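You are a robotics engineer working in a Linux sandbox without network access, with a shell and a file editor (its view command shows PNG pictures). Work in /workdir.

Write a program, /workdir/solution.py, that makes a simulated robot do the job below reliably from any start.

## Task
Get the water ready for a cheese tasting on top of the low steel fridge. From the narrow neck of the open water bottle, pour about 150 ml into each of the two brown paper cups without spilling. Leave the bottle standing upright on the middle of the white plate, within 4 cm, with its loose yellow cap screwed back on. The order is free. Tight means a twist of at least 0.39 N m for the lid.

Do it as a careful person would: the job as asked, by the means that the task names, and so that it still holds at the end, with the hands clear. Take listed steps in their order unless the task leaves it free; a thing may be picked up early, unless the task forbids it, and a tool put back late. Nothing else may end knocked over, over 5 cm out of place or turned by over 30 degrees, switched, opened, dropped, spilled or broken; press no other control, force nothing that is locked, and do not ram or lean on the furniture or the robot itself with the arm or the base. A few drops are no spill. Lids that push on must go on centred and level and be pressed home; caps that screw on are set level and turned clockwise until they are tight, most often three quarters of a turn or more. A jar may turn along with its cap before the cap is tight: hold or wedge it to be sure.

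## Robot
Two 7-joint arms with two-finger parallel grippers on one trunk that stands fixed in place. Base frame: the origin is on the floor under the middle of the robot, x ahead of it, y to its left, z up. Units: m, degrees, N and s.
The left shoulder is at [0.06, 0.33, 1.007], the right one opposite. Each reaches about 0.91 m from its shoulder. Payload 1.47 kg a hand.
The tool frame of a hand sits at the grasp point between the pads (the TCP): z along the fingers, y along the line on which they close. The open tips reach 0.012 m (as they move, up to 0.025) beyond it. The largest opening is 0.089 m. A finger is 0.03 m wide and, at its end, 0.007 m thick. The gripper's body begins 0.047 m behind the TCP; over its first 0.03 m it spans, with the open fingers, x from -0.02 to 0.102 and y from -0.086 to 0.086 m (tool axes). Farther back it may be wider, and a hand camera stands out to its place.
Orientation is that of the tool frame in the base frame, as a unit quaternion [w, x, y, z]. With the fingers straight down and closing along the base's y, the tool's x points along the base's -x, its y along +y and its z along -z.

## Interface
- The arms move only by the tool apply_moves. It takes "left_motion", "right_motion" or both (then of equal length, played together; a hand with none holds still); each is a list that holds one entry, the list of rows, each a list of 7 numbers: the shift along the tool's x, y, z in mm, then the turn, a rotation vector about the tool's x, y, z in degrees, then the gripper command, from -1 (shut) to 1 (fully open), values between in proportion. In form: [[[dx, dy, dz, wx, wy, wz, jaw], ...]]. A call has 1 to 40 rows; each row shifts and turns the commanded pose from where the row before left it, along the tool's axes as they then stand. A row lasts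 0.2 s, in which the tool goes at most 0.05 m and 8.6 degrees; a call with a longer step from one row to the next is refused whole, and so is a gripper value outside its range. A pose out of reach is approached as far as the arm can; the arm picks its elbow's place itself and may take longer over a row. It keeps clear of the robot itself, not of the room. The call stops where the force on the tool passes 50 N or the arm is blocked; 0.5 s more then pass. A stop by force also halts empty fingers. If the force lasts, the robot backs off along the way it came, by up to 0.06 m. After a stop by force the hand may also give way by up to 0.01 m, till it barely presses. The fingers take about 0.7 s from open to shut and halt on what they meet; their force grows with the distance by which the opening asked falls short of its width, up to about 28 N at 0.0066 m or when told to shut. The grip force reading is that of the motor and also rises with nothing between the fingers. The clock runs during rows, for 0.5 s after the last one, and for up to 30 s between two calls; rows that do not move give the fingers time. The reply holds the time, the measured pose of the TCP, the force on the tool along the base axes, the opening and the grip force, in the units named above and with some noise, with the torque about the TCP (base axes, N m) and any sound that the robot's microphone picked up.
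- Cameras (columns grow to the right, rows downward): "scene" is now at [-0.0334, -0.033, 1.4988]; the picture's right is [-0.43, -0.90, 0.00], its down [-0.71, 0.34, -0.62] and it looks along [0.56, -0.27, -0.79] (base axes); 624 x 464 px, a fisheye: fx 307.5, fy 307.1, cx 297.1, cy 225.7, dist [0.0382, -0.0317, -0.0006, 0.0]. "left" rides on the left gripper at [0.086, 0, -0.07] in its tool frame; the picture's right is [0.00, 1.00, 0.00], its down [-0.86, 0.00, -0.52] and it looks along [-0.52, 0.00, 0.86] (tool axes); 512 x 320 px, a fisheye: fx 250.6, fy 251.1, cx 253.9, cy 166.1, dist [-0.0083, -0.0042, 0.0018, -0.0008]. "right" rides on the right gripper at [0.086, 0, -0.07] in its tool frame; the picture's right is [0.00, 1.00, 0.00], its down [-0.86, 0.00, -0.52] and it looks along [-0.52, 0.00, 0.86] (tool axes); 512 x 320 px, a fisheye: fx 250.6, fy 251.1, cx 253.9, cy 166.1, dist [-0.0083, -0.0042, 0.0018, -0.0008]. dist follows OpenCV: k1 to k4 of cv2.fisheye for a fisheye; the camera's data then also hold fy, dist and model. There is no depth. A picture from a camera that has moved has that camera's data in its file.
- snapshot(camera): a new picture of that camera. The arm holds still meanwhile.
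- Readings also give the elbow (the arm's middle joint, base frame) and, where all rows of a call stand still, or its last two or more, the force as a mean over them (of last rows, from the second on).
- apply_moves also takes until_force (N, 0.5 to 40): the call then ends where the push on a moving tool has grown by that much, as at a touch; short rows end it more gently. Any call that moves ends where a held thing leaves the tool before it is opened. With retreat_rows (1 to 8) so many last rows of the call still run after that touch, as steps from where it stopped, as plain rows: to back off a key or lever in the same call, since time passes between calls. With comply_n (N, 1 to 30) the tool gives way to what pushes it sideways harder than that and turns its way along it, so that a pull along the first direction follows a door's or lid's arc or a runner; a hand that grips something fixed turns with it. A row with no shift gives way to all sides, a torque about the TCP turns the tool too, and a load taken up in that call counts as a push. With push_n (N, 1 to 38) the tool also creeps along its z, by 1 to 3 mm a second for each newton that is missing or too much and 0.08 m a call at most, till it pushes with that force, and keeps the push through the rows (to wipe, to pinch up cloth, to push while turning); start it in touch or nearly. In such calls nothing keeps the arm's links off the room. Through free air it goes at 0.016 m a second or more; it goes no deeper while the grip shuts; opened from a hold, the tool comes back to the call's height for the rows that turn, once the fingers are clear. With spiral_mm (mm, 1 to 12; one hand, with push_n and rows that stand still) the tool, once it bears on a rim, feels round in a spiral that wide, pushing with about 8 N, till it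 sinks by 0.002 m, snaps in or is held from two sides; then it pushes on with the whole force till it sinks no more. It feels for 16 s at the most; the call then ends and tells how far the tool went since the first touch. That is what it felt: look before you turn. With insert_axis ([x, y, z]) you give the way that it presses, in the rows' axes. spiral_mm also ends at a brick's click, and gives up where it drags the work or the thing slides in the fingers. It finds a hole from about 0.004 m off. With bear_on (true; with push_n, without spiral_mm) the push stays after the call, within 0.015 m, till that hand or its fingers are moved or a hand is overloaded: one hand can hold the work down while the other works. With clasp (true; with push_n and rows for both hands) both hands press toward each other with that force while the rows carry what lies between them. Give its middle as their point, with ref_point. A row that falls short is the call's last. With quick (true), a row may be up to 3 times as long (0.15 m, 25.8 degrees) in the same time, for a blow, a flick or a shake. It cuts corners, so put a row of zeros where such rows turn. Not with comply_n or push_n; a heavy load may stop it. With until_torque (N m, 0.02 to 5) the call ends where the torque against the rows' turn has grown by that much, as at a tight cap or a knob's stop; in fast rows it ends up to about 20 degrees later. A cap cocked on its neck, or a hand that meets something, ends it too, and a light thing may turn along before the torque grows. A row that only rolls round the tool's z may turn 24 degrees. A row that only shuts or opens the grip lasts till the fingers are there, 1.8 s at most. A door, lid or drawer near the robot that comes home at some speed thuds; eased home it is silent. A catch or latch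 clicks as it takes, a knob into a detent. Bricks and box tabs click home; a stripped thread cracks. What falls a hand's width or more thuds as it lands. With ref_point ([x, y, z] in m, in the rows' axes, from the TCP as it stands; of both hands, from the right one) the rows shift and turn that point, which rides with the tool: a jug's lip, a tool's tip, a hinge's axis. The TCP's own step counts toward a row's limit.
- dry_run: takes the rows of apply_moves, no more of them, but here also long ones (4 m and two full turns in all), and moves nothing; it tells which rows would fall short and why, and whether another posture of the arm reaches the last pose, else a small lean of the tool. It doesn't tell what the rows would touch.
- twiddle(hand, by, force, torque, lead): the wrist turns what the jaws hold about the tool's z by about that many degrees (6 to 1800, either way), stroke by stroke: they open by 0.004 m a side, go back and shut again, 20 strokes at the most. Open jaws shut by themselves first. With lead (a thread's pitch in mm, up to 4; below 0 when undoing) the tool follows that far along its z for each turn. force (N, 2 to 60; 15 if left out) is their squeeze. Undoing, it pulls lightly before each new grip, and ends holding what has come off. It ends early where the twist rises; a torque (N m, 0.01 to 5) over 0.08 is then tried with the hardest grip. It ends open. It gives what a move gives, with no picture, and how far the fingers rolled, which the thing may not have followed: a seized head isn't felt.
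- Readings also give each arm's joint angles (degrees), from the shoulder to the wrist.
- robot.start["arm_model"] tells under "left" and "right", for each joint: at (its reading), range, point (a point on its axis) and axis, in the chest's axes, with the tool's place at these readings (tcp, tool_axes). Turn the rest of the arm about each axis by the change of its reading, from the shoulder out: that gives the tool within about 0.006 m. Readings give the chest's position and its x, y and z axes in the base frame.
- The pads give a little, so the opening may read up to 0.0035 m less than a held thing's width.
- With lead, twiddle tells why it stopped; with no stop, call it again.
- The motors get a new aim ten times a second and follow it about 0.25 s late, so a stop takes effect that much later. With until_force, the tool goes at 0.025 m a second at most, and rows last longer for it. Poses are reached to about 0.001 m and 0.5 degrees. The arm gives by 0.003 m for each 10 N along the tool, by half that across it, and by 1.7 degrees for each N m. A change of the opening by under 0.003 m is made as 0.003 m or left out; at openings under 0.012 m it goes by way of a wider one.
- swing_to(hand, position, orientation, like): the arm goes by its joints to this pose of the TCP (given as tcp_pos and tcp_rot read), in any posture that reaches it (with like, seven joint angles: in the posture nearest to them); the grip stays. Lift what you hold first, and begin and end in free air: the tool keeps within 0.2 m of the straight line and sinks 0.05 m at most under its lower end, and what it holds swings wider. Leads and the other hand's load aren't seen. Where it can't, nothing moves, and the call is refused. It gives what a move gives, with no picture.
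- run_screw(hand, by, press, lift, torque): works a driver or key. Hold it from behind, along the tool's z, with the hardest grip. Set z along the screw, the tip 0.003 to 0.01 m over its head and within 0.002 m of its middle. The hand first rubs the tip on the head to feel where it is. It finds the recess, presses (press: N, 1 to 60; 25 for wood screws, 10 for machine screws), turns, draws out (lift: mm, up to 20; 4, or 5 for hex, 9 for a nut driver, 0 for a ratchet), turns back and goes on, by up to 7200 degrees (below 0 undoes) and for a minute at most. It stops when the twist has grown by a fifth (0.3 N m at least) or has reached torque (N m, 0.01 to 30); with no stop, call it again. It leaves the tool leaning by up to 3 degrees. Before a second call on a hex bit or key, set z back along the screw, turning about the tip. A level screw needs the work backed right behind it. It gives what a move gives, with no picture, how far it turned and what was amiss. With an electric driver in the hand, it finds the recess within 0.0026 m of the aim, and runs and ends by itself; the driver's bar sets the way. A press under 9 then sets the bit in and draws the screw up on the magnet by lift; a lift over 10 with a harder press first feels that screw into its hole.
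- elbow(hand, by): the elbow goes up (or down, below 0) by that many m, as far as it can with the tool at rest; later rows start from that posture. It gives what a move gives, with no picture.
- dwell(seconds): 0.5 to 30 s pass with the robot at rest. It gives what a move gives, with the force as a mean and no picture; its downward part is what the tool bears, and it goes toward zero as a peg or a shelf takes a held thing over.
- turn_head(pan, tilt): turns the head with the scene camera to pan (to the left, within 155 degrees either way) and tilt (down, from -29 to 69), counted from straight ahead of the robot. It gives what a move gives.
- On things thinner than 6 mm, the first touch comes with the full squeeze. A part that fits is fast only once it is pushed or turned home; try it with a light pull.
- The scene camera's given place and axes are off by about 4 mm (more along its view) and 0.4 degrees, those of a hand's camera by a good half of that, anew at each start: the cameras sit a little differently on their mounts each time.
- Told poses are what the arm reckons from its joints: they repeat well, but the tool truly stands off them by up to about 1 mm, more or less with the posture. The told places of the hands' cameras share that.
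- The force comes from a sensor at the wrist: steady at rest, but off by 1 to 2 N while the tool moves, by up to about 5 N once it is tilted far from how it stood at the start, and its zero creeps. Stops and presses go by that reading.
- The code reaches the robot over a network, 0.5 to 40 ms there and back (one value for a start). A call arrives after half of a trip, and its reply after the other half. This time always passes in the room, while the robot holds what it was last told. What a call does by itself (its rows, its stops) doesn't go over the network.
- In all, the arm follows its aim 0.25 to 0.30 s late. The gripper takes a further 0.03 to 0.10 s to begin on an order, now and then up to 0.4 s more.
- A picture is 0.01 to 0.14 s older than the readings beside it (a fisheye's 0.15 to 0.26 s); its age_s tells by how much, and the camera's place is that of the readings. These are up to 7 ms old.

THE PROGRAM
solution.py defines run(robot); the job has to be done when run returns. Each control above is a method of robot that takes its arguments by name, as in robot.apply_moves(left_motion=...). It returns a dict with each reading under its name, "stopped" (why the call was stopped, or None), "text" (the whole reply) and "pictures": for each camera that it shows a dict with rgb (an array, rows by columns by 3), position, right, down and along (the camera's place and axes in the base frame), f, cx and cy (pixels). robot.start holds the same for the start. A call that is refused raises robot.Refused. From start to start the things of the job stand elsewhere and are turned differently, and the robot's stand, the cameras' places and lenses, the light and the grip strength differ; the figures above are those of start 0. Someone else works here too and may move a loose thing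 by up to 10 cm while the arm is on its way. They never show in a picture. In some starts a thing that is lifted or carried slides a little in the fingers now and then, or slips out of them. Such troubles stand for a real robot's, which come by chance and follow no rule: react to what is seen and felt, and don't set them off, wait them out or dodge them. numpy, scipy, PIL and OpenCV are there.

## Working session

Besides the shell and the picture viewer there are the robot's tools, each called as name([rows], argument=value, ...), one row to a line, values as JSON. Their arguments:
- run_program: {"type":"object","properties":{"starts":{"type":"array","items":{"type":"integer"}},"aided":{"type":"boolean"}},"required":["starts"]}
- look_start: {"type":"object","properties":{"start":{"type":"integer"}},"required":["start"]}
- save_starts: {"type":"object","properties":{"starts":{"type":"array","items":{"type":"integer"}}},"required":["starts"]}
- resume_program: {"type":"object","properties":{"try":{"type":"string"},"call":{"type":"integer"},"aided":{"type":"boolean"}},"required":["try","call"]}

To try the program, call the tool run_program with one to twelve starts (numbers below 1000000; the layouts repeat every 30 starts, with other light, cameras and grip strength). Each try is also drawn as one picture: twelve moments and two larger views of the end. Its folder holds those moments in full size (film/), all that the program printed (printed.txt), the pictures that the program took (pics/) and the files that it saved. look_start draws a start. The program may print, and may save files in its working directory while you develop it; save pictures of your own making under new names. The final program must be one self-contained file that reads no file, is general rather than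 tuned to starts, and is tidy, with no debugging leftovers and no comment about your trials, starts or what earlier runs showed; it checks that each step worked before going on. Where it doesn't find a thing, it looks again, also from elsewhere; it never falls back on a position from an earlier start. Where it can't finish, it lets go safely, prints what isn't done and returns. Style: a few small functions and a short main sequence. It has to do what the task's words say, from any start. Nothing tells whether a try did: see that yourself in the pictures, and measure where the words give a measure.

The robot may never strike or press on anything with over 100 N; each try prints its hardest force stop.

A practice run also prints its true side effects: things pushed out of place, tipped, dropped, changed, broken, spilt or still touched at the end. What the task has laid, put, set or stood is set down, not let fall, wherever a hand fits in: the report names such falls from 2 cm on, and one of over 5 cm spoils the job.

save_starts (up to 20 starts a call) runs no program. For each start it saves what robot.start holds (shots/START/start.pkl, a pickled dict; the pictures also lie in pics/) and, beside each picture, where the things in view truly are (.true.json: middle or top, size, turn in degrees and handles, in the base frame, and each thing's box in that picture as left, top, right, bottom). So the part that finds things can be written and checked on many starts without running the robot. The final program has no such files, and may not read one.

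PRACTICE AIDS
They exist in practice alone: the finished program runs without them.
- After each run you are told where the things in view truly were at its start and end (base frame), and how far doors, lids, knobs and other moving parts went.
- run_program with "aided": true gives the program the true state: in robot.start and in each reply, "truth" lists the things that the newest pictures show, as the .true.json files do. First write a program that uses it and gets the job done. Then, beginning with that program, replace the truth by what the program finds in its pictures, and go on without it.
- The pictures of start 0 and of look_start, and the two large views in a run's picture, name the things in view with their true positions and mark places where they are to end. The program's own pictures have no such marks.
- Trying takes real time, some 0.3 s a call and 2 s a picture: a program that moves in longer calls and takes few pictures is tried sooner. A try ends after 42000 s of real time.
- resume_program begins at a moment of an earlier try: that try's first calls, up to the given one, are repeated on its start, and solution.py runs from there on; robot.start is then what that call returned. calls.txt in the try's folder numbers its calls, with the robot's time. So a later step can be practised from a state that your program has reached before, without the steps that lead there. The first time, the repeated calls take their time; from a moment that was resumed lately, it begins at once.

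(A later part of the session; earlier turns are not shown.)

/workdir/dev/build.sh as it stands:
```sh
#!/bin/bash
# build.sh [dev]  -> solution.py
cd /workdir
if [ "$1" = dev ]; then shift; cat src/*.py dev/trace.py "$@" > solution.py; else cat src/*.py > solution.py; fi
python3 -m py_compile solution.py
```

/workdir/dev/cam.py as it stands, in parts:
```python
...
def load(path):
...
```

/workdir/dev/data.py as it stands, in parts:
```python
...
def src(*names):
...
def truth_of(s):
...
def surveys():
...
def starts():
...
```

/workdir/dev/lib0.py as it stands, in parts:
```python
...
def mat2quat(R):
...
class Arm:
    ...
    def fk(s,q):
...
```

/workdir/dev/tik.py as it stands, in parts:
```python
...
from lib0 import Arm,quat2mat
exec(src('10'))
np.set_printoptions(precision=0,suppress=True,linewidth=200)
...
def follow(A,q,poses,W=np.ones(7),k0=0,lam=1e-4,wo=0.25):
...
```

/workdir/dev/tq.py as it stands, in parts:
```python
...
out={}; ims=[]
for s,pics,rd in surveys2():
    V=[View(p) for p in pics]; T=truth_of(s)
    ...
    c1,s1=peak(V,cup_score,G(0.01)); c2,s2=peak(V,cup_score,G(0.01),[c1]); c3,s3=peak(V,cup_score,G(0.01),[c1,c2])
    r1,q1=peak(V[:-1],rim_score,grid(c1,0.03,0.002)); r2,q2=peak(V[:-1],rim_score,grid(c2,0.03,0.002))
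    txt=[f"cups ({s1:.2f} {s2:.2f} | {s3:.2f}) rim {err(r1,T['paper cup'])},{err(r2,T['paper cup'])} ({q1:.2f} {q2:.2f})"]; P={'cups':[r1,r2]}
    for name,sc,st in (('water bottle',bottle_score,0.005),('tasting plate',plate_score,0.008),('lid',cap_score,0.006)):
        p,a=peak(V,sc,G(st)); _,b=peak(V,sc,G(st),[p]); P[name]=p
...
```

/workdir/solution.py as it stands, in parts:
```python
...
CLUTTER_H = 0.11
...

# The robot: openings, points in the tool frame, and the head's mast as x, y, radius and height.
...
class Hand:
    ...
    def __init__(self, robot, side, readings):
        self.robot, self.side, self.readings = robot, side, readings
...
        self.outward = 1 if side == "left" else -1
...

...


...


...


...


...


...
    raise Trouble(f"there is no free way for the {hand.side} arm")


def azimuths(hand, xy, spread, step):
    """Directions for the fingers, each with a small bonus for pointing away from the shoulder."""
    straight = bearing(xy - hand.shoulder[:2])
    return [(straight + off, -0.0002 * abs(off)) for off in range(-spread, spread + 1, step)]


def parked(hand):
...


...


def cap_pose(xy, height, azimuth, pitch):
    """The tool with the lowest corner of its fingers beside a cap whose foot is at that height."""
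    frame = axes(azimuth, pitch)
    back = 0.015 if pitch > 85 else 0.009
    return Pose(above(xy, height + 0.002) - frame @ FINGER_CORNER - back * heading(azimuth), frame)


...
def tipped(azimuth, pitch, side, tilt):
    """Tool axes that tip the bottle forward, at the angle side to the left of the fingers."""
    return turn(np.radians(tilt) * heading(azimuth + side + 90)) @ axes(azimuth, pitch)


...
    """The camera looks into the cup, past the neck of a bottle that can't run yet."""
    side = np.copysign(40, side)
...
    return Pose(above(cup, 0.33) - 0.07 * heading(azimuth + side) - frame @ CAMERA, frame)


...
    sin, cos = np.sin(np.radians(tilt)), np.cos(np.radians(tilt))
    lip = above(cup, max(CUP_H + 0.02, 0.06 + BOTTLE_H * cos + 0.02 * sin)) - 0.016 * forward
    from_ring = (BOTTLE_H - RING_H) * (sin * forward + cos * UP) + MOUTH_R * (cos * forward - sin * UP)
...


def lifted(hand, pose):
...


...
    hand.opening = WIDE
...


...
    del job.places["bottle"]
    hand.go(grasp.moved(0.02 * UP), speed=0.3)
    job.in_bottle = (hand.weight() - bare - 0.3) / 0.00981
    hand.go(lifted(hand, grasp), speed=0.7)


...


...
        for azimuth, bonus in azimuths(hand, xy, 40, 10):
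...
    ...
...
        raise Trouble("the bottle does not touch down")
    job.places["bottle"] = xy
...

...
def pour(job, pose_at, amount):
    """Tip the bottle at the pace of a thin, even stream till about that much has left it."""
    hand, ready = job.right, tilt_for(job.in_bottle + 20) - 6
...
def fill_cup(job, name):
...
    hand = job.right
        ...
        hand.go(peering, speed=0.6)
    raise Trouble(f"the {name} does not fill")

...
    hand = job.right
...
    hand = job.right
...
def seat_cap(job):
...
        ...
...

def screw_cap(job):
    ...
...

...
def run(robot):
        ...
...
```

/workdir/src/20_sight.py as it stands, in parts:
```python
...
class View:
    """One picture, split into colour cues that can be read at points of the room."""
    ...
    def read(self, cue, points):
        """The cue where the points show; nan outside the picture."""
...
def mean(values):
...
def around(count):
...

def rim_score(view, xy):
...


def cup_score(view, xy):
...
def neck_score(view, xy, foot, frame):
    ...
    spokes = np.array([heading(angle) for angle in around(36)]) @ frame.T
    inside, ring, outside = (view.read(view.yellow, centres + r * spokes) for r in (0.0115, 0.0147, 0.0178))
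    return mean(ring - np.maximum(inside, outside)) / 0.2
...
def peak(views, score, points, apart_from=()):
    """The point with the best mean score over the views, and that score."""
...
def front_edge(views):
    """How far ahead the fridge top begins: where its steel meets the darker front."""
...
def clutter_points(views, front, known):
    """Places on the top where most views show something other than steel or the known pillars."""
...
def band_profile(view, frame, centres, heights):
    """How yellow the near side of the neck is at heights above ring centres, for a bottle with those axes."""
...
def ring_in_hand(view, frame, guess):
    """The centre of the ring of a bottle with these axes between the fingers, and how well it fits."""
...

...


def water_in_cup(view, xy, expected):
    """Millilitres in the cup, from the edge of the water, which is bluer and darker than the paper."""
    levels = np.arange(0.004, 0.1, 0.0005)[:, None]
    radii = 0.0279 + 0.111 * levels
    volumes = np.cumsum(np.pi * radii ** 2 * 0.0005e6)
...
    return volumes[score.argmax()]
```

```bash
cd /workdir && cat > src/10_base.py <<'E'
"""Pour two cups of water, screw the cap on the bottle and stand the bottle on the plate."""
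from functools import partial

import cv2
import numpy as np
from scipy import ndimage
from scipy.spatial import cKDTree
from scipy.spatial.transform import Rotation

# Sizes in metres; heights count from the foot of the thing.
TOP = 0.87
BOTTLE_H, BOTTLE_R, MOUTH_R = 0.213, 0.032, 0.0125
RING_H, RING_R = 0.198, 0.0154
CUP_H, CUP_R = 0.112, 0.0442
CAP_H, CAP_R = 0.013, 0.016
PLATE_H, PLATE_R, PLATE_FLOOR = 0.02, 0.099, 0.009
CLUTTER_H = 0.11
GRASP_H, CLEAR_H = 0.118, 0.15

# The robot: the widest opening, points in the tool frame, and the head's mast as x, y, radius and height.
WIDE = 0.089
CAMERA, FINGER_CORNER = (0.086, 0, -0.07), (-0.015, 0, 0.0245)
MAST = (-0.05, 0, 0.06, 0.7)
# Balls that enclose the hand (x, y, z, radius) and the forearm (along the wrist's hinge, toward the elbow, radius).
HAND_BALLS = ((0, 0.04, -0.075, 0.03), (0, 0.016, -0.11, 0.04), (0.092, 0, -0.072, 0.024), (0, 0, -0.17, 0.042),
              (0, 0, -0.215, 0.045), (0, 0, -0.25, 0.045), (-0.038, 0, -0.245, 0.048))
FOREARM_BALLS = ((0.01, 0, 0.045), (-0.06, 0, 0.043), (-0.06, 0.06, 0.04), (-0.03, 0.11, 0.045), (0, 0.16, 0.048),
                 (0, 0.22, 0.05), (0, 0.33, 0.065))

# Pouring, in millilitres: the aim, the flow a second, and how far the tilt runs ahead to keep up that flow.
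SERVING, FLOW, HEAD = 150, 10, 45
# What the bottle keeps at a tilt in degrees.
KEPT, TILTS = (-200, 25, 88, 171, 260, 324, 378, 412, 444, 461, 470), (120, 96, 92, 88, 84, 81, 78, 75, 70, 65, 60)

CUPS = ("first cup", "second cup")
UP = np.array([0.0, 0.0, 1.0])


class Trouble(Exception):
    """A step that can't be done."""


# ---------------------------------------------------------------- geometry

def turn(vector):
    return Rotation.from_rotvec(vector).as_matrix()


def turn_between(a, b):
    """The rotation vector that takes the axes a to the axes b."""
    return Rotation.from_matrix(b @ a.swapaxes(-1, -2)).as_rotvec()


def heading(azimuth):
    return np.array([np.cos(np.radians(azimuth)), np.sin(np.radians(azimuth)), 0.0])


def bearing(vector):
    return np.degrees(np.arctan2(vector[1], vector[0]))


def above(xy, height):
    return np.array([xy[0], xy[1], TOP + height])


def axes(azimuth, pitch):
    """Tool axes: fingers toward the azimuth and pitched down, pads upright, camera uppermost."""
    z = np.cos(np.radians(pitch)) * heading(azimuth) - np.sin(np.radians(pitch)) * UP
    y = heading(azimuth - 90)
    return np.column_stack([np.cross(y, z), y, z])


class Pose:
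    """A place with axes in the base frame, or a stack of them."""

    def __init__(self, position, frame):
        self.position, self.axes = np.array(position, float), np.array(frame)

    def moved(self, shift):
        return Pose(self.position + shift, self.axes)

    def local(self, point):
        return (point - self.position) @ self.axes

    def toward(self, other, share):
        return Pose(self.position + share * (other.position - self.position),
                    turn(share * turn_between(self.axes, other.axes)) @ self.axes)

    def gap(self, other):
        """Metres and degrees to the other pose."""
        return (np.linalg.norm(other.position - self.position),
                np.degrees(np.linalg.norm(turn_between(self.axes, other.axes))))


def grid(centre, reach, step):
    """Points of a square grid round a centre, as rows by columns by 2."""
    offsets = np.arange(-reach, reach + step / 2, step)
    return np.stack(np.meshgrid(centre[0] + offsets, centre[1] + offsets, indexing="ij"), -1)
E
python3 - <<'E'
import re
s=open('/workdir/src/20_sight.py').read()
def sub(name,new):
    global s
    m=re.search(r'^def '+name+r'\(.*?(?=^def |\Z)',s,re.S|re.M); assert m,name
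    s=s[:m.start()]+(new.strip('\n')+'\n\n\n' if new else '')+s[m.end():]
sub('rim_score','''
def rim_score(view, xy):
    light, cool = (view.step(cue, xy, CUP_R, CUP_H, around(60), 0.0012) for cue in (view.light, view.cool))
    return mean(np.minimum(np.hypot(light, 2 * cool), 0.2)) / 0.2
''')
s=s.replace('for r in (0.012, 0.0145, 0.017))','for r in (0.0115, 0.0147, 0.0178))')
sub('water_in_cup','''
def cap_lift(view, frame, ring):
    """How high the cap's lower edge is above the centre of the ring."""
    heights = np.arange(0.0038, 0.012, 0.0002)
    return heights[band_profile(view, frame, ring, heights) > 0.3].min(initial=np.inf)


def water_in_cup(view, xy, expected):
    """Millilitres in the cup, from the edge of the water, which is bluer and darker than the paper."""
    levels = np.arange(0.004, 0.1, 0.0005)[:, None]
    radii = 0.0279 + 0.111 * levels
    volumes = np.cumsum(np.pi * radii ** 2 * 0.0005e6)
    edge = view.step(view.cool - 0.5 * view.light, xy, radii, levels, np.arange(50, 311, 4), 0.0012)
    score = mean(np.clip(edge, -0.15, 0.15)) * np.exp(-0.5 * ((volumes - expected) / 100) ** 2)
    return volumes[score.argmax()]
''')
open('/workdir/src/20_sight.py','w').write(s.rstrip('\n')+'\n')
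E
cat > src/30_arm.py <<'E'


# ---------------------------------------------------------------- arms

class Hand:
    """One arm with its gripper and camera; both hands share one dict of the latest readings."""

    def __init__(self, robot, side, readings):
        self.robot, self.side, self.readings = robot, side, readings
        self.model = {name: np.array(value) for name, value in readings["arm_model"][side].items()}
        self.shoulder = readings["chest position"] + self.model["point"][0]
        self.outward = 1 if side == "left" else -1
        self.opening, self.holds = WIDE, None
        # The pitch of the hand at which its load is upright, and where the tool has the bottle's ring.
        self.pitch, self.ring = None, None

    def __getitem__(self, name):
        return self.readings[f"{self.side}_{name}"]

    def call(self, control, **arguments):
        self.readings.update(getattr(self.robot, control)(**arguments))

    @property
    def pose(self):
        return Pose(self["tcp_pos"], Rotation.from_quat(np.roll(self["tcp_rot"], -1)).as_matrix())

    def rows(self, poses, speed):
        """Rows that lead straight from pose to pose and end with one at rest."""
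        track = [self.pose]
        for goal in poses:
            metres, degrees = track[-1].gap(goal)
            count = int(max(metres / 0.04, degrees / 8) / speed) + 1
            track += [track[-1].toward(goal, k / count) for k in range(1, count + 1)]
        return [[*(1000 * a.local(b.position)).tolist(), *np.degrees(turn_between(a.axes, b.axes) @ a.axes).tolist(),
                 2 * self.opening / WIDE - 1] for a, b in zip(track, track[1:] + track[-1:])]

    def can_follow(self, poses):
        return "fall short" not in self.robot.dry_run(**{f"{self.side}_motion": [self.rows(poses, np.inf)]})["text"]

    def play(self, rows, **options):
        """Whether the rows ran to their end."""
        for first in range(0, len(rows), 40):
            self.call("apply_moves", **{f"{self.side}_motion": [rows[first:first + 40]]}, **options)
            if self.readings["stopped"]:
                return False
        return True

    def go(self, *poses, speed=1.0):
        done = self.play(self.rows(poses, speed))
        metres, degrees = self.pose.gap(poses[-1])
        if not done or metres > 0.008 or degrees > 4:
            raise Trouble(f"the {self.side} arm did not get to its place")

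    def feel(self, pose):
        """Creep toward the pose; whether something was touched on the way."""
        return not self.play(self.rows([pose], 0.06), until_force=4)

    def grip(self, opening):
        self.opening = opening
        self.play([[0, 0, 0, 0, 0, 0, 2 * opening / WIDE - 1]])

    def close_on(self, name, width, squeeze):
        before = self.opening
        self.grip(width - squeeze)
        if not self.is_full() or self["grip_width"] > width + 0.004:
            self.grip(before)
            raise Trouble(f"the {self.side} hand missed the {name}")
        self.holds = name

    def is_full(self):
        return self["grip_width"] > self.opening + 0.002

    def let_go(self):
        self.grip(WIDE if self.holds == "bottle" else CAP_OPENING)
        self.holds = self.ring = None

    def weight(self):
        self.call("dwell", seconds=1.0)
        return -self["mean force"][2]

    def look(self):
        return View(self.robot.snapshot(camera=self.side)["pictures"][self.side])
E
sed -i 's/^WIDE = 0.089$/WIDE, CAP_OPENING = 0.089, 0.05/; s/^# The robot: the widest opening, points/# The robot: openings, points/' src/10_base.py
cat > src/40_plan.py <<'E'


# ---------------------------------------------------------------- planning

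def skeleton(hand, angles):
    """The tool's poses and each joint's point and axis, for rows of joint angles."""
    model, points, spins = hand.model, [], []
    origin, frame = hand.readings["chest position"], np.tile(np.eye(3), (len(angles), 1, 1))
    for point, spin, angle in zip(model["point"], model["axis"], np.radians(angles - model["at"]).T):
        points.append(origin + frame @ point)
        spins.append(frame @ spin)
        frame = frame @ turn(np.outer(angle, spin))
        origin = points[-1] - frame @ point
    return Pose(origin + frame @ model["tcp"], frame @ model["tool_axes"].T), np.stack(points, 1), np.stack(spins, 1)


def foresee(hand, ways):
    """Step by step along all ways at once: the joint angles that the arm takes, and by how much it misses."""
    angles, start = np.tile(hand["joint angles"], (len(ways), 1)), hand.pose
    for poses in zip(*ways):
        goal = Pose([pose.position for pose in poses], [pose.axes for pose in poses])
        for share in np.linspace(0, 1, 17)[1:]:
            aim = start.toward(goal, share)
            for _ in range(3):
                tool, points, spins = skeleton(hand, angles)
                miss = np.hstack([aim.position - tool.position, 0.25 * turn_between(tool.axes, aim.axes)])
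                effect = np.dstack([np.cross(spins, tool.position[:, None] - points), 0.25 * spins])
                step = effect @ np.linalg.solve(effect.swapaxes(1, 2) @ effect + 1e-4 * np.eye(6), miss[..., None])
                angles = angles + np.degrees(step[..., 0])
            yield angles, np.linalg.norm(miss, axis=1)
        start = goal


def balls(hand, angles, opening, load=()):
    """Centres and radii of balls that enclose the hand, its load and the forearm, for rows of joint angles."""
    tool, points, spins = skeleton(hand, angles)
    parts = [(0, opening / 2 + 0.004, 0.004, 0.017), (0, opening / 2 + 0.016, -0.04, 0.026), *HAND_BALLS]
    parts = np.array([*parts, *((x, -y, z, radius) for x, y, z, radius in parts if y), *load])
    forearm = np.array(FOREARM_BALLS)
    centres = np.hstack([tool.position[:, None] + parts[:, :3] @ tool.axes.swapaxes(1, 2),
                         points[:, 5:6] + forearm[:, :2] @ np.stack([spins[:, 5], hand.outward * spins[:, 4]], 1)])
    return centres, np.concatenate([parts[:, 3], forearm[:, 2]])


def bottle_balls(hand):
    axis = UP @ axes(0, hand.pitch)
    return [(*((h - GRASP_H) * axis), r) for h, r in ((0.025, 0.037), (0.065, 0.034), (0.105, 0.034), (0.145, 0.029))]


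def room(job, centres, radii, pillars):
    """The least gap from balls to pillars (x, y, radius, height) and clutter, and from the big balls to the top."""
    xy, height = centres[..., :2], centres[..., 2] - TOP
    beside = [(np.linalg.norm(xy - (x, y), axis=-1) - radius, top) for x, y, radius, top in (*pillars, MAST)]
    beside += [(job.clutter.query(xy)[0] - 0.004, CLUTTER_H), (np.where(radii > 0.039, job.front - xy[..., 0], 1), 0)]
    return np.min([np.hypot(apart.clip(0), (height - top).clip(0)) - radii for apart, top in beside], axis=(0, 2))


def rate(job, hand, ways, pillars, opening, load):
    """For each way the least gap to other things, and the least degrees that a joint has to spare."""
    low, high = hand.model["range"].T
    low = np.maximum(low, [-180, -180, -180, 20, -180, -180, -180])
    gaps, spares = [], []
    for angles, miss in foresee(hand, ways):
        gaps.append(room(job, *balls(hand, angles, opening, load), pillars))
        spares.append(np.minimum(angles - low, high - angles).min(1) * (miss < 0.002))
    return np.min(gaps, axis=0), np.min(spares, axis=0)


def choose(job, hand, options, pillars, opening, load=()):
    """Of options (bonus, poses, label), the poses and label of a roomy one that the arm can follow with ease."""
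    bonuses, ways, labels = zip(*options)
    gaps, spares = rate(job, hand, ways, pillars, opening, load)
    merits = np.minimum(gaps, 0.035) + 0.0007 * np.minimum(spares, 30) + bonuses
    for best in [k for k in np.argsort(-merits) if gaps[k] > 0 and spares[k] > 4][:25]:
        if hand.can_follow(ways[best]):
            return ways[best], labels[best]
    raise Trouble(f"there is no free way for the {hand.side} arm")


def azimuths(hand, xy, spread, step):
    """Directions for the fingers, each with a small bonus for pointing away from the shoulder."""
    straight = bearing(xy - hand.shoulder[:2])
    return [(straight + off, -0.0002 * abs(off)) for off in range(-spread, spread + 1, step)]


def parked(hand):
    """Out of the way; a load stays upright and over the top."""
    x, pitch = (0.55, hand.pitch) if hand.holds else (0.33, 45)
    return Pose([x, 0.34 * hand.outward, 1.36], axes(-20 * hand.outward, pitch))


def side_pose(xy, height, azimuth, pitch, back=0.0):
    return Pose(above(xy, height) - back * heading(azimuth), axes(azimuth, pitch))


def way_to_bottle(xy, height, azimuth, pitch, short=0.0):
    """Down from above and behind, till the fingers are on both sides of the standing bottle."""
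    return [side_pose(xy, height + up, azimuth, pitch, short + back)
            for up, back in ((0.15, 0.06), (0.07, 0.04), (0.02, 0.012), (0, 0))]


def cap_pose(xy, height, azimuth, pitch):
    """The tool with the lowest corner of its fingers beside a cap whose foot is at that height."""
    frame = axes(azimuth, pitch)
    back = 0.015 if pitch > 85 else 0.009
    return Pose(above(xy, height + 0.002) - frame @ FINGER_CORNER - back * heading(azimuth), frame)


def way_to_cap(xy, azimuth, pitch):
    return [cap_pose(xy, 0.26, azimuth, pitch).moved([-0.06, 0, 0]), *(cap_pose(xy, h, azimuth, pitch) for h in (0.13, 0.035, 0))]


def tipped(azimuth, pitch, side, tilt):
    """Tool axes that tip the bottle forward, at the angle side to the left of the fingers."""
    return turn(np.radians(tilt) * heading(azimuth + side + 90)) @ axes(azimuth, pitch)


def peering_pose(hand, cup, azimuth, side):
    """The camera looks into the cup, past the neck of a bottle that can't run yet."""
    side = np.copysign(40, side)
    frame = tipped(azimuth, hand.pitch, side, 45)
    return Pose(above(cup, 0.33) - 0.07 * heading(azimuth + side) - frame @ CAMERA, frame)


def pouring_pose(hand, cup, azimuth, side, tilt):
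    """The lip of the bottle hangs just over the cup."""
    frame, forward = tipped(azimuth, hand.pitch, side, tilt), heading(azimuth + side)
    sin, cos = np.sin(np.radians(tilt)), np.cos(np.radians(tilt))
    lip = above(cup, max(CUP_H + 0.02, 0.06 + BOTTLE_H * cos + 0.02 * sin)) - 0.016 * forward
    from_ring = (BOTTLE_H - RING_H) * (sin * forward + cos * UP) + MOUTH_R * (cos * forward - sin * UP)
    return Pose(lip - from_ring - frame @ hand.ring, frame)


def lifted(hand, pose):
    """The hand at that pose or over it, with the bottle upright and its foot above the cups."""
    return side_pose(pose.position, max(pose.position[2] - TOP, GRASP_H + CLEAR_H), bearing(pose.axes[:, 1]) + 90, hand.pitch)
E
cat > src/50_job.py <<'E'


# ---------------------------------------------------------------- knowing where things are

class Job:
    """The hands, the places of the things that stand on the top, and how far the work has come."""

    def __init__(self, robot):
        readings = dict(robot.start)
        self.left, self.right = Hand(robot, "left", readings), Hand(robot, "right", readings)
        self.places, self.front, self.clutter = {}, None, None
        self.served, self.in_bottle, self.capped = dict.fromkeys(CUPS, 0.0), None, False
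        # The height of what the bottle stands on.
        self.foot = 0.0

    def pillars(self, *but):
        sizes = {"bottle": (BOTTLE_R, BOTTLE_H + 0.015), "cap": (CAP_R, CAP_H), "plate": (PLATE_R, PLATE_H)}
        return [(*xy, *sizes.get(name, (CUP_R, CUP_H))) for name, xy in self.places.items() if name not in but]

    def wants_water(self, cup):
        return self.served[cup] < SERVING - 9

    def is_on_plate(self):
        return {"bottle", "plate"} <= set(self.places) and np.linalg.norm(self.places["bottle"] - self.places["plate"]) < 0.025

    def undone(self):
        checks = {**{f"water in the {cup}": not self.wants_water(cup) for cup in CUPS},
                  "cap screwed on": self.capped, "bottle on the plate": self.is_on_plate()}
        return [name for name, done in checks.items() if not done]


def head_view(job):
    return View(job.left.robot.snapshot(camera="scene")["pictures"]["scene"])


def unfold(job):
    """Turn the hand cameras from the trunk to the work."""
    job.left.call("turn_head", pan=0, tilt=45)
    for hand in (job.left, job.right):
        aside = [0.36, 0.28 * hand.outward, 1.27]
        hand.go(Pose(aside, hand.pose.axes), Pose(aside, axes(-100 * hand.outward, 80)), parked(hand))


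def search(views, score, step, apart_from=()):
    whole_top = grid((0.66, 0.02), 0.56, step)[int(0.2 / step):-int(0.2 / step)]
    return peak(views, score, whole_top, apart_from)


def find_things(job, views):
    """Name to (place, score over the least that counts) for all that should stand on the top."""
    cups = []
    for _ in CUPS:
        rough, quality = search(views, cup_score, 0.01, [xy for xy, _ in cups])
        xy, rim = peak(views, rim_score, grid(rough, 0.03, 0.002))
        cups.append((xy, (quality + rim) / 0.85))
    if set(CUPS) <= set(job.places):
        cups.sort(key=lambda cup: np.subtract(*(np.linalg.norm(cup[0] - job.places[name]) for name in CUPS)))
    found = dict(zip(CUPS, cups))
    for name, score, step, least in (("plate", plate_score, 0.008, 0.5), ("cap", cap_score, 0.005, 0.25),
                                     ("bottle", partial(closed_score if job.capped else bottle_score, foot=job.foot), 0.005, 0.28)):
        if name not in (job.left.holds, job.right.holds) and not (name == "cap" and job.capped):
            xy, quality = search(views, score, step)
            found[name] = xy, quality / least
    return found


def survey(job):
    """Look over the top from several places, and from further ones while something is missing."""
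    for x, z, pitch in ((0.41, 1.27, 28), (0.48, 1.33, 45), (0.36, 1.22, 15)):
        views = []
        for hand in (job.left, job.right):
            stations = [Pose([x, y * hand.outward, z], axes(-80 * y * hand.outward, pitch)) for y in (0.25, 0.1)]
            for pose in [] if hand.holds else [*stations, parked(hand)]:
                hand.go(pose)
                views.append(hand.look())
        views.append(head_view(job))
        found = find_things(job, views)
        missing = [name for name, (_, quality) in found.items() if quality < 1]
        job.places.update({name: xy for name, (xy, quality) in found.items() if quality >= 1})
        if not missing:
            if job.clutter is None:
                job.front = front_edge(views)
                job.clutter = cKDTree(clutter_points(views, job.front, job.pillars()))
            return
    raise Trouble(f"the {' and the '.join(missing)} can't be found")


def locate(views, score, guess, least, name):
    """The exact place of a thing that should be near the guess."""
    rough, quality = peak(views, score, grid(guess, 0.03, 0.001))
    if quality < least or np.linalg.norm(rough - guess) > 0.02:
        raise Trouble(f"the {name} is not where it was")
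    return peak(views, score, grid(rough, 0.0015, 0.0003))[0]


def approach(job, hand, name, poses, score, least):
    """Go through the poses, following the thing by sight; how far from its planned place it is."""
    planned, shift = job.places[name], np.zeros(3)
    for pose in poses:
        hand.go(pose.moved(shift))
        job.places[name] = locate([hand.look()], score, planned, least, name)
        shift = np.append(job.places[name] - planned, 0)
    return shift


def bottle_axes(hand):
    """Forward, left and up of the held bottle; the grip narrows it."""
    return hand.pose.axes @ axes(0, hand.pitch).T * [1, min(1, (hand["grip_width"] + 0.002) / (2 * BOTTLE_R)), 1]


def watch_grip(hand, view):
    """Note where the tool has the bottle's ring; the degrees by which the bottle has swung between the pads."""
    upright = axes(0, hand.pitch)
    guess = (RING_H - GRASP_H) * UP @ upright if hand.ring is None else hand.ring
    ring, quality = ring_in_hand(view, bottle_axes(hand), hand.pose.position + hand.pose.axes @ guess)
    if quality < 0.45:
        raise Trouble("the bottle does not sit right in the hand")
    ring = hand.pose.local(ring)
    swing = 0 if hand.ring is None else np.degrees((upright @ (hand.ring - ring))[0] / (RING_H - GRASP_H))
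    hand.ring, hand.pitch = ring, hand.pitch + swing
    return swing
E
cat > src/60_steps.py <<'E'


# ---------------------------------------------------------------- moving the bottle

def reach_bottle(job, hand, pitches, height, short=0.0):
    """Bring the open fingers round the standing bottle."""
    xy = job.places["bottle"]
    options = [(bonus - 0.001 * pitch, way_to_bottle(xy, job.foot + height, azimuth, pitch, short), pitch)
               for azimuth, bonus in azimuths(hand, xy, 72, 3) for pitch in pitches]
    way, hand.pitch = choose(job, hand, options, job.pillars("bottle"), WIDE)
    hand.opening = WIDE
    shift = approach(job, hand, "bottle", way[:2], partial(closed_score if job.capped else ring_score, foot=job.foot), 0.4)
    hand.go(*(pose.moved(shift) for pose in way[2:]), speed=0.4)


def take_bottle(job, hand):
    """Lift the bottle and weigh its water."""
    reach_bottle(job, hand, (10, 18), GRASP_H)
    bare, grasp = hand.weight(), hand.pose
    hand.close_on("bottle", 2 * BOTTLE_R, 0.014)
    if not job.capped:
        watch_grip(hand, hand.look())
    del job.places["bottle"]
    hand.go(grasp.moved(0.02 * UP), speed=0.3)
    job.in_bottle = (hand.weight() - bare - 0.3) / 0.00981
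    hand.go(lifted(hand, grasp), speed=0.7)


def capping_spots(job):
    """Free places near the front of the top that the left hand can reach from above."""
    spots = [np.array([job.front + x, y]) for x in (0.06, 0.1, 0.14, 0.18) for y in np.arange(-0.08, 0.3, 0.03)]
    return [xy for xy in spots if np.linalg.norm(xy - job.places["plate"]) > PLATE_R + BOTTLE_R + 0.015
            and np.linalg.norm(xy - job.left.shoulder[:2]) < 0.58]


def stand_bottle(job, hand):
    """Stand the bottle on the plate; an open one goes on the top if it can't be steadied there for its cap."""
    plate, options = job.places["plate"], []
    if not job.capped:
        watch_grip(hand, hand.look())
    for xy, foot in [(plate, PLATE_FLOOR)] + [(xy, 0) for xy in ([] if job.capped else capping_spots(job))]:
        for azimuth, bonus in azimuths(hand, xy, 40, 10):
            way = [side_pose(xy, foot + GRASP_H + up, azimuth, hand.pitch) for up in (CLEAR_H, 0.02)]
            steadying = [] if job.capped else way_to_bottle(xy, foot + STEADY_H, azimuth, 0, STEADY_SHORT)[-1:]
            options.append((bonus + 0.025 * (foot > 0), way + steadying, (xy, foot)))
    (over, near, *_), (xy, job.foot) = choose(job, hand, options, job.pillars("plate"), WIDE, bottle_balls(hand))
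    hand.go(over, speed=0.7)
    locate([job.left.look(), job.right.look(), head_view(job)], plate_score, plate, 0.3, "plate")
    hand.go(near, speed=0.5)
    if not hand.feel(near.moved(-0.04 * UP)):
        raise Trouble("the bottle does not touch down")
    job.places["bottle"] = xy
    withdraw(job, hand)


def withdraw(job, hand):
    """Up and out of the way; a bottle that stands is let go, a lifted thing stays in the hand."""
    if hand.holds and (hand.holds in job.places or not hand.is_full()):
        hand.let_go()
    if hand.holds == "bottle":
        hand.go(lifted(hand, hand.pose), parked(hand), speed=0.7)
    elif hand.pose.gap(parked(hand))[0] > 0.01:
        rise = max(TOP + 0.3 - hand.pose.position[2], 0.06)
        hand.go(hand.pose.moved(0.03 * UP), hand.pose.moved(rise * UP + [-0.05, 0, 0]), parked(hand), speed=0.8)


# ---------------------------------------------------------------- pouring

def tilt_for(kept):
    return np.interp(kept, KEPT, TILTS)


def pour(job, pose_at, amount):
    """Tip the bottle at the pace of a thin, even stream till about that much has left it."""
    hand, ready = job.right, tilt_for(job.in_bottle + 20) - 6
    running = tilt_for(job.in_bottle - HEAD - np.arange(0, amount, 0.2 * FLOW))
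    hand.go(pose_at(ready), speed=0.6)
    hand.look()
    job.in_bottle -= amount
    hand.go(*map(pose_at, [*np.arange(ready, running[0], 1.2), *running, *(running[-1] - np.arange(2.5, 16, 2.5))]))


def plan_pour(job, name):
    """The direction of the fingers and the side to which the bottle tips."""
    hand, cup, options = job.right, job.places[name], []
    tilts = tilt_for(job.in_bottle) - 8, tilt_for(job.in_bottle), tilt_for(job.in_bottle - SERVING - HEAD) + 5
    for azimuth, bonus in azimuths(hand, cup, 80, 10):
        for side in (-65, -50, -35, 35, 50, 65):
            peering = peering_pose(hand, cup, azimuth, side)
            way = [side_pose(peering.position, GRASP_H + CLEAR_H, azimuth, hand.pitch), peering,
                   *(pouring_pose(hand, cup, azimuth, side, tilt) for tilt in tilts)]
            options.append((bonus - 0.0002 * abs(side), way, (azimuth, side)))
    return choose(job, hand, options, job.pillars(name), 2 * BOTTLE_R, bottle_balls(hand))


def fill_cup(job, name):
    """Pour in rounds, with a look into the cup after each."""
    hand = job.right
    if not hand.holds:
        take_bottle(job, hand)
    (upright, peering, *_), stance = plan_pour(job, name)
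    hand.go(upright, peering, speed=0.7)
    amount = 0
    for _ in range(8):
        view, expected = hand.look(), job.served[name] + amount
        job.places[name] = locate([view], rim_score, job.places[name], 0.62, name)
        job.served[name] = water_in_cup(view, job.places[name], expected) if expected else 0
        if abs(watch_grip(hand, view)) > 1:
            job.in_bottle += expected - job.served[name]
        if not job.wants_water(name):
            return hand.go(lifted(hand, upright), speed=0.7)
        missing = SERVING - job.served[name]
        amount = min(missing, 0.6 * missing + 15)
        pour(job, partial(pouring_pose, hand, job.places[name], *stance), amount)
        hand.go(peering, speed=0.6)
    raise Trouble(f"the {name} does not fill")


# ---------------------------------------------------------------- closing

def plan_cap(job, xy, pitches):
    """The way down to a cap on the top; at a pitch near 50 degrees the camera is right above it."""
    options = [(bonus - 0.0006 * abs(pitch - 52), way_to_cap(xy, azimuth, pitch), pitch)
               for azimuth, bonus in azimuths(job.left, xy, 90, 10) for pitch in pitches]
    return choose(job, job.left, options, job.pillars("cap"), CAP_OPENING)


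def take_cap(job):
    hand = job.left
    way, hand.pitch = plan_cap(job, job.places["cap"], (42, 52, 62, 75, 90))
    hand.opening = CAP_OPENING
    hand.go(way[0])
    shift = approach(job, hand, "cap", way[1:3], outline_score, 0.4)
    hand.feel(way[3].moved(shift))
    hand.close_on("cap", 2 * CAP_R, 0.007)
    job.cap_home = job.places.pop("cap")
    hand.go(way[1].moved(shift), way[0], parked(hand), speed=0.8)


def put_cap_back(job):
    hand = job.left
    way, _ = plan_cap(job, job.cap_home, [hand.pitch])
    hand.go(*way[:3])
    hand.feel(way[3].moved(-0.005 * UP))
    job.places["cap"] = job.cap_home
    withdraw(job, hand)


def steady_bottle(job):
    """The right hand holds the standing bottle with its camera level with the neck."""
    hand = job.right
    reach_bottle(job, hand, [0], STEADY_H, STEADY_SHORT)
    hand.close_on("bottle", 2 * BOTTLE_R, 0.015)
    watch_grip(hand, hand.look())


def cap_height(job):
    """What the right camera sees of the cap: the height of its edge above the ring."""
    hand = job.right
    return cap_lift(hand.look(), bottle_axes(hand), hand.pose.position + hand.pose.axes @ hand.ring)


def right_arm_pillars(job):
    (centres,), radii = balls(job.right, np.array([job.right["joint angles"]]), 2 * BOTTLE_R)
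    return [(x, y, radius, z - TOP + radius) for (x, y, z), radius in zip(centres, radii)]


def seat_cap(job):
    """Line the cap up with the neck in one picture, and set it on."""
    hand, xy, mouth = job.left, job.places["bottle"], job.foot + BOTTLE_H
    options = [(bonus, [cap_pose(xy - 0.045 * heading(azimuth)[:2], mouth + 0.045, azimuth, hand.pitch),
                        cap_pose(xy, mouth + 0.006, azimuth, hand.pitch)], None)
               for azimuth, bonus in azimuths(hand, xy, 70, 10)]
    (aside, over), _ = choose(job, hand, options, job.pillars("bottle") + right_arm_pillars(job), CAP_OPENING)
    for _ in range(3):
        hand.go(aside, speed=0.7)
        view = hand.look()
        job.places["bottle"] = locate([view], partial(neck_score, foot=job.foot, frame=bottle_axes(job.right)), xy, 0.2, "neck")
        cap = locate([view], partial(outline_score, foot=mouth + 0.045), xy + (aside.position - over.position)[:2], 0.4, "cap")
        lined_up = Pose([*(hand.pose.position[:2] + job.places["bottle"] - cap), over.position[2]], over.axes)
        hand.go(lined_up.moved(0.012 * UP), lined_up, speed=0.4)
        hand.feel(lined_up.moved(-0.025 * UP))
        if cap_height(job) > SEATED:
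            hand.play(hand.rows([hand.pose], 1), push_n=8, spiral_mm=5, insert_axis=(-UP @ hand.pose.axes).tolist())
        if cap_height(job) < SEATED:
            return hand.let_go()
        hand.go(lined_up.moved(0.012 * UP), speed=0.4)
    raise Trouble("the cap does not go on the neck")


def screw_cap(job):
    hand, xy, mouth = job.left, job.places["bottle"], job.foot + BOTTLE_H
    frame = axes(bearing(job.right.pose.axes[:, 2]), 90)
    hand.go(hand.pose.moved(0.04 * UP), Pose(above(xy, mouth + 0.055), frame), speed=0.7)
    hand.go(Pose(above(xy, mouth + 0.015), frame), speed=0.3)
    hand.call("twiddle", hand=hand.side, by=720, force=15, torque=0.5, lead=3)
    job.capped = "torque" in str(hand.readings["stopped"]) and cap_height(job) < TIGHT
    if not job.capped:
        raise Trouble("the cap is not tight")


# ---------------------------------------------------------------- the job

def clear_away(job):
    withdraw(job, job.left)
    withdraw(job, job.right)
    if job.left.holds == "cap":
        put_cap_back(job)


def work(job):
    for name in filter(job.wants_water, CUPS):
        fill_cup(job, name)
    if not job.capped:
        if job.right.holds:
            stand_bottle(job, job.right)
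        take_cap(job)
        steady_bottle(job)
        seat_cap(job)
        screw_cap(job)
    else:
        if not job.left.holds:
            take_bottle(job, job.left)
        stand_bottle(job, job.left)


def run(robot):
    job = Job(robot)
    unfold(job)
    for _ in range(7):
        try:
            clear_away(job)
            survey(job)
            if not job.undone():
                return print("Done.")
            work(job)
        except (Trouble, robot.Refused) as trouble:
            print(f"Starting afresh: {trouble}.")
    print("Not done:", ", ".join(job.undone()))
E
python3 - <<'E'
b=open('/workdir/src/10_base.py').read()
b=b.replace("GRASP_H, CLEAR_H = 0.118, 0.15\n","""# Where the bottle is held for lifting and for steadying, and how high its foot is carried.
GRASP_H, STEADY_H, STEADY_SHORT, CLEAR_H = 0.118, 0.123, 0.008, 0.15
# The most that the edge of a cap stands above the ring once it is set on, and once it is screwed down.
SEATED, TIGHT = 0.0105, 0.0068
""")
open('/workdir/src/10_base.py','w').write(b)
E
dev/build.sh && wc -l solution.py
```

```text
857 solution.py
```

```bash
cd /workdir && wc -l src/* && sed -i 's/^for s,pics,rd in surveys2():/closed=None\nfor s,pics,rd in surveys2():/; s/bottle_score,0.005/partial(bottle_score,foot=0),0.005/; s/peak(V\[:-1\],rim_score/peak(V,rim_score/g' dev/tq.py && python3 dev/tq.py
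```

```text
  101 src/10_base.py
  178 src/20_sight.py
   82 src/30_arm.py
  136 src/40_plan.py
  121 src/50_job.py
  239 src/60_steps.py
  857 total
0 cups (1.04 1.01 | 0.33) rim 3,1 (0.46 0.53)  bottle 3 (0.44|0.08)   plate 4 (0.85|0.33)  lid [0.706 0.018] (0.73|0.14) 0.422 614
1 cups (0.92 0.66 | 0.39) rim 1,7 (0.47 0.50)  bottle 3 (0.73|0.18)   plate 6 (0.75|0.33)  lid [0.664 0.12 ] (0.61|0.11) 0.378 434
13 cups (1.10 1.07 | 0.32) rim 3,4 (0.44 0.46)  bottle 1 (0.49|0.14)   plate 9 (0.88|0.32)  lid [0.766 0.126] (0.42|0.04) 0.474 597
15 cups (1.07 0.72 | 0.34) rim 3,4 (0.58 0.57)  bottle 4 (0.68|0.11)   plate 1 (0.92|0.36)  lid [0.712 0.072] (0.74|0.11) 0.418 574
2 cups (1.13 0.76 | 0.30) rim 8,5 (0.49 0.60)  bottle 3 (0.76|0.21)   plate 9 (0.89|0.33)  lid [0.766 0.12 ] (0.61|0.08) 0.47 590
20 cups (0.88 0.67 | 0.32) rim 0,3 (0.51 0.49)  bottle 5 (0.51|0.17)   plate 3 (0.84|0.31)  lid [0.712 0.066] (0.53|0.07) 0.422 612
21 cups (1.01 0.79 | 0.40) rim 6,5 (0.41 0.41)  bottle 5 (0.45|0.13)   plate 8 (0.88|0.38)  lid [0.712 0.024] (0.62|0.07) 0.426 581
23 cups (1.07 0.46 | 0.35) rim 3,6 (0.59 0.47)  bottle 4 (0.66|0.20)   plate 9 (0.88|0.39)  lid [0.706 0.072] (0.66|0.09) 0.422 497
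29 cups (1.13 0.81 | 0.27) rim 4,7 (0.47 0.54)  bottle 4 (0.48|0.22)   plate 10 (0.86|0.31)  lid [0.712 0.12 ] (0.63|0.06) 0.426 495
3 cups (1.05 0.61 | 0.33) rim 5,6 (0.49 0.53)  bottle 6 (0.63|0.05)   plate 10 (0.89|0.38)  lid [0.712 0.072] (0.71|0.09) 0.422 547
7 cups (0.91 0.82 | 0.34) rim 6,6 (0.56 0.56)  bottle 3 (0.89|0.17)   plate 6 (0.90|0.33)  lid [0.664 0.072] (0.75|0.11) 0.374 597
8 cups (1.08 0.92 | 0.32) rim 6,5 (0.55 0.57)  bottle 3 (0.54|0.13)   plate 4 (0.82|0.32)  lid [0.712 0.072] (0.67|0.06) 0.43 613
```

```bash
cd /workdir && cat > dev/caps.py <<'E'
import sys; sys.path.insert(0,'dev')
from data import *
exec(src('10','20'))
sc=pickle.load(open('dev/scenes.pkl','rb')); out={}
sv={s%30:p for s,p in surveys()}
for s,pics in starts():
    T=truth_of(s); V=[View(p) for p in sv.get(s,pics)]
    G=grid(T['water bottle'][0],0.35,0.004)
    if s in sc: cap,q=sc[s][0]['lid'],9
    else:
        cap,q=peak(V,cap_score,G)
    f=sc[s][1] if s in sc else front_edge(V)
    out[s]=dict(bottle=np.array(T['water bottle'][0]),plate=np.array(T['tasting plate'][0]),cups=[np.array(c) for c in T['paper cup']],cap=cap,front=f,clutter=sc[s][2] if s in sc else np.array([[1.1,0.]]))
    print(s,np.round(cap,2),round(q,2),round(f,2),np.round(cap-T['water bottle'][0],2))
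pickle.dump(out,open('dev/layouts.pkl','wb'))
E
python3 dev/caps.py
```

```text
0 [0.71 0.02] 9 0.42 [-0.13 -0.  ]
1 [0.66 0.12] 9 0.38 [0.14 0.03]
2 [0.77 0.12] 9 0.47 [0.24 0.02]
3 [0.71 0.07] 9 0.42 [0.21 0.11]
4 [0.7  0.07] 0.5 0.42 [0.23 0.04]
5 [0.71 0.03] 0.63 0.43 [0.25 0.1 ]
6 [0.7  0.12] 0.29 0.41 [0.13 0.  ]
7 [0.66 0.07] 9 0.37 [-0.1   0.09]
8 [0.71 0.07] 9 0.43 [0.04 0.09]
9 [0.71 0.07] 0.66 0.42 [ 0.22 -0.12]
10 [0.71 0.02] 0.67 0.41 [0.2 0.1]
11 [0.71 0.07] 0.27 0.42 [0.12 0.02]
12 [0.66 0.02] 0.78 0.37 [0.23 0.03]
13 [0.77 0.13] 9 0.47 [0.07 0.1 ]
14 [0.71 0.07] 0.44 0.41 [ 0.14 -0.05]
15 [0.71 0.07] 9 0.42 [0.05 0.12]
16 [0.71 0.12] 0.54 0.41 [0.18 0.21]
17 [0.65 0.07] 0.59 0.37 [0.11 0.11]
18 [0.71 0.07] 0.7 0.41 [0.09 0.14]
19 [0.66 0.07] 0.56 0.37 [0.07 0.13]
20 [0.71 0.07] 9 0.42 [0.24 0.13]
21 [0.71 0.02] 9 0.43 [-0.06 -0.07]
22 [0.66 0.11] 0.47 0.37 [0.19 0.06]
23 [0.71 0.07] 9 0.42 [ 0.2 -0. ]
24 [0.66 0.07] 0.73 0.37 [ 0.19 -0.08]
25 [0.71 0.07] 0.57 0.41 [ 0.23 -0.03]
26 [0.66 0.02] 0.56 0.37 [ 0.23 -0.02]
27 [0.71 0.07] 0.64 0.43 [0.21 0.16]
28 [0.66 0.02] 0.66 0.37 [0.16 0.21]
29 [0.71 0.12] 9 0.43 [-0.09  0.04]
```

```bash
cd /workdir && sed -i 's|(quality + rim) / 0.85|(quality + rim) / 0.8|' src/50_job.py && sed -i 's/        self.foot = 0.0/        self.foot, self.cap_home = 0.0, None/; s/# The height of what the bottle stands on\./# The height of what the bottle stands on, and where the cap was picked up./' src/50_job.py && cat > dev/fake.py <<'E'
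import sys; sys.path.insert(0,'dev')
from data import *
from lib0 import Arm,quat2mat,mat2quat
exec(src('10','20','30','40','50','60'))
np.set_printoptions(precision=3,suppress=True,linewidth=200)
from tik import follow
LAY=pickle.load(open('dev/layouts.pkl','rb'))
class Fake:
    class Refused(Exception): pass
    def __init__(s,n):
        s.start={k:v for k,v in pickle.load(open(f'shots/{n}/start.pkl','rb')).items() if k!='pictures'}; s.A={h:Arm(s.start,h) for h in ('left','right')}
        s.q={h:np.radians(s.start[h+'_joint angles']) for h in s.A}; s.w={h:0.089 for h in s.A}; s.t=0; s.F=0
    def out(s,stopped=None):
        r={'stopped':stopped,'right_mean force':[0,0,s.F],'left_mean force':[0,0,0]}
        for h in s.A:
            p,R,_,_=s.A[h].fk(s.q[h]); r.update({h+'_tcp_pos':list(p),h+'_tcp_rot':mat2quat(R),h+'_joint angles':list(np.degrees(s.q[h])),h+'_grip_width':s.w[h]+0.004*(s.w[h]<0.0501)})
        return r
    def apply_moves(s,left_motion=None,right_motion=None,**k):
        h='left' if left_motion else 'right'; rows=(left_motion or right_motion)[0]; p,R,_,_=s.A[h].fk(s.q[h]); P=[]
        assert len(rows)<=40
        if 'until_force' in k: rows=rows[:max(1,len(rows)//2)]
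        for r in rows:
            assert np.linalg.norm(r[:3])<=50 and np.linalg.norm(r[3:6])<=8.6 and -1<=r[6]<=1
            p=p+R@r[:3]/1000; R=R@turn(np.radians(r[3:6])); P.append(Pose(p,R))
        s.q[h]=follow(s.A[h],s.q[h],P); s.w[h]=(rows[-1][6]+1)/2*WIDE; s.t+=0.2*len(rows)+0.5
        return s.out('force' if 'until_force' in k else None)
    def dry_run(s,**k): return {'text':'ok'}
    def dwell(s,seconds): s.F=-3.95 if s.w['right']<0.06 else 0; return s.out()
    def turn_head(s,**k): return s.out()
    def twiddle(s,**k): s.w['left']=0.046; return s.out('torque')
Hand.look=lambda s:None
head_view=lambda job:None
def find_things(job,views):
    P=job.places; f={'first cup':L['cups'][ORDER],'second cup':L['cups'][1-ORDER],'plate':L['plate'],'cap':L['cap'],'bottle':P.get('bottle',L['bottle'])}
    if job.capped: del f['cap']
    if job.right.holds or job.left.holds=='bottle': del f['bottle']
    return {k:(v,2) for k,v in f.items()}
front_edge=lambda v:L['front']
clutter_points=lambda *a:L['clutter']
locate=lambda views,score,guess,least,name:guess
ring_in_hand=lambda view,frame,guess:(guess,1)
water_in_cup=lambda view,xy,e:e
cap_height=lambda job:0.005
_choose=choose; OUT=[]
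def choose(job,hand,options,pillars,opening,load=()):
    t=time.time(); who=sys._getframe(1).f_code.co_name.split('_')
    try: way,label=_choose(job,hand,options,pillars,opening,load)
    except Trouble:
        g,sp=rate(job,hand,[o[1] for o in options],pillars,opening,load); OUT.append(f'{who} FAIL gap {g[sp>4].max(initial=-1):.3f} spare {sp[g>0].max(initial=-99):.0f}'); raise SystemExit
    g,sp=rate(job,hand,[way],pillars,opening,load)
    lab=('plate' if label[1] else np.round(label[0],2)) if who[0]=='stand' else '' if label is None else np.round(label).astype(int)
    OUT.append(f'{who[-1][:4] if who[0]=="plan" else who[0]}{lab}:{g[0]*1000:.0f}/{sp[0]:.0f}'+('!' if g[0]<0.012 or sp[0]<12 else '')); TT.append(time.time()-t)
    return way,label
if __name__=='__main__':
  ORDER=int(sys.argv[1])
  for n in list(map(int,sys.argv[2:])) or range(30):
    L=LAY[n]; F=Fake(n); OUT=[]; TT=[0]; print_=print; print=lambda *a:OUT.append(' '.join(a))
    try: run(F)
    except SystemExit: pass
    print=print_; print(n,' '.join(OUT),f'{F.t:.0f}s {max(TT):.1f}',flush=True)
E
sed -i "s/^exec(src('10'))/exec(src('10'))/" dev/tik.py; time python3 dev/fake.py 0 0 4 7
```

```text
0 reach10:20/32 pour[ -6 -35]:26/21 pour[ 19 -35]:66/22 standplate:37/40 cap62:29/51 reach0:32/29 seat:26/43 Done. 176s 0.4
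4 reach10:15/26 pour[ 26 -35]:108/18 pour[  4 -50]:44/21 standplate:35/36 cap52:37/66 reach0:63/5! seat:21/54 Done. 174s 0.3
7 reach18:39/33 pour[ 52 -35]:104/35 pour[ 28 -35]:55/33 stand[0. 0.]:30/23 cap52:35/64 reach0:37/25 seat:38/45 reach10:81/17 standplate:97/18 Done. 210s 0.7
real	0m10.234s
user	0m10.391s
sys	0m0.038s
```

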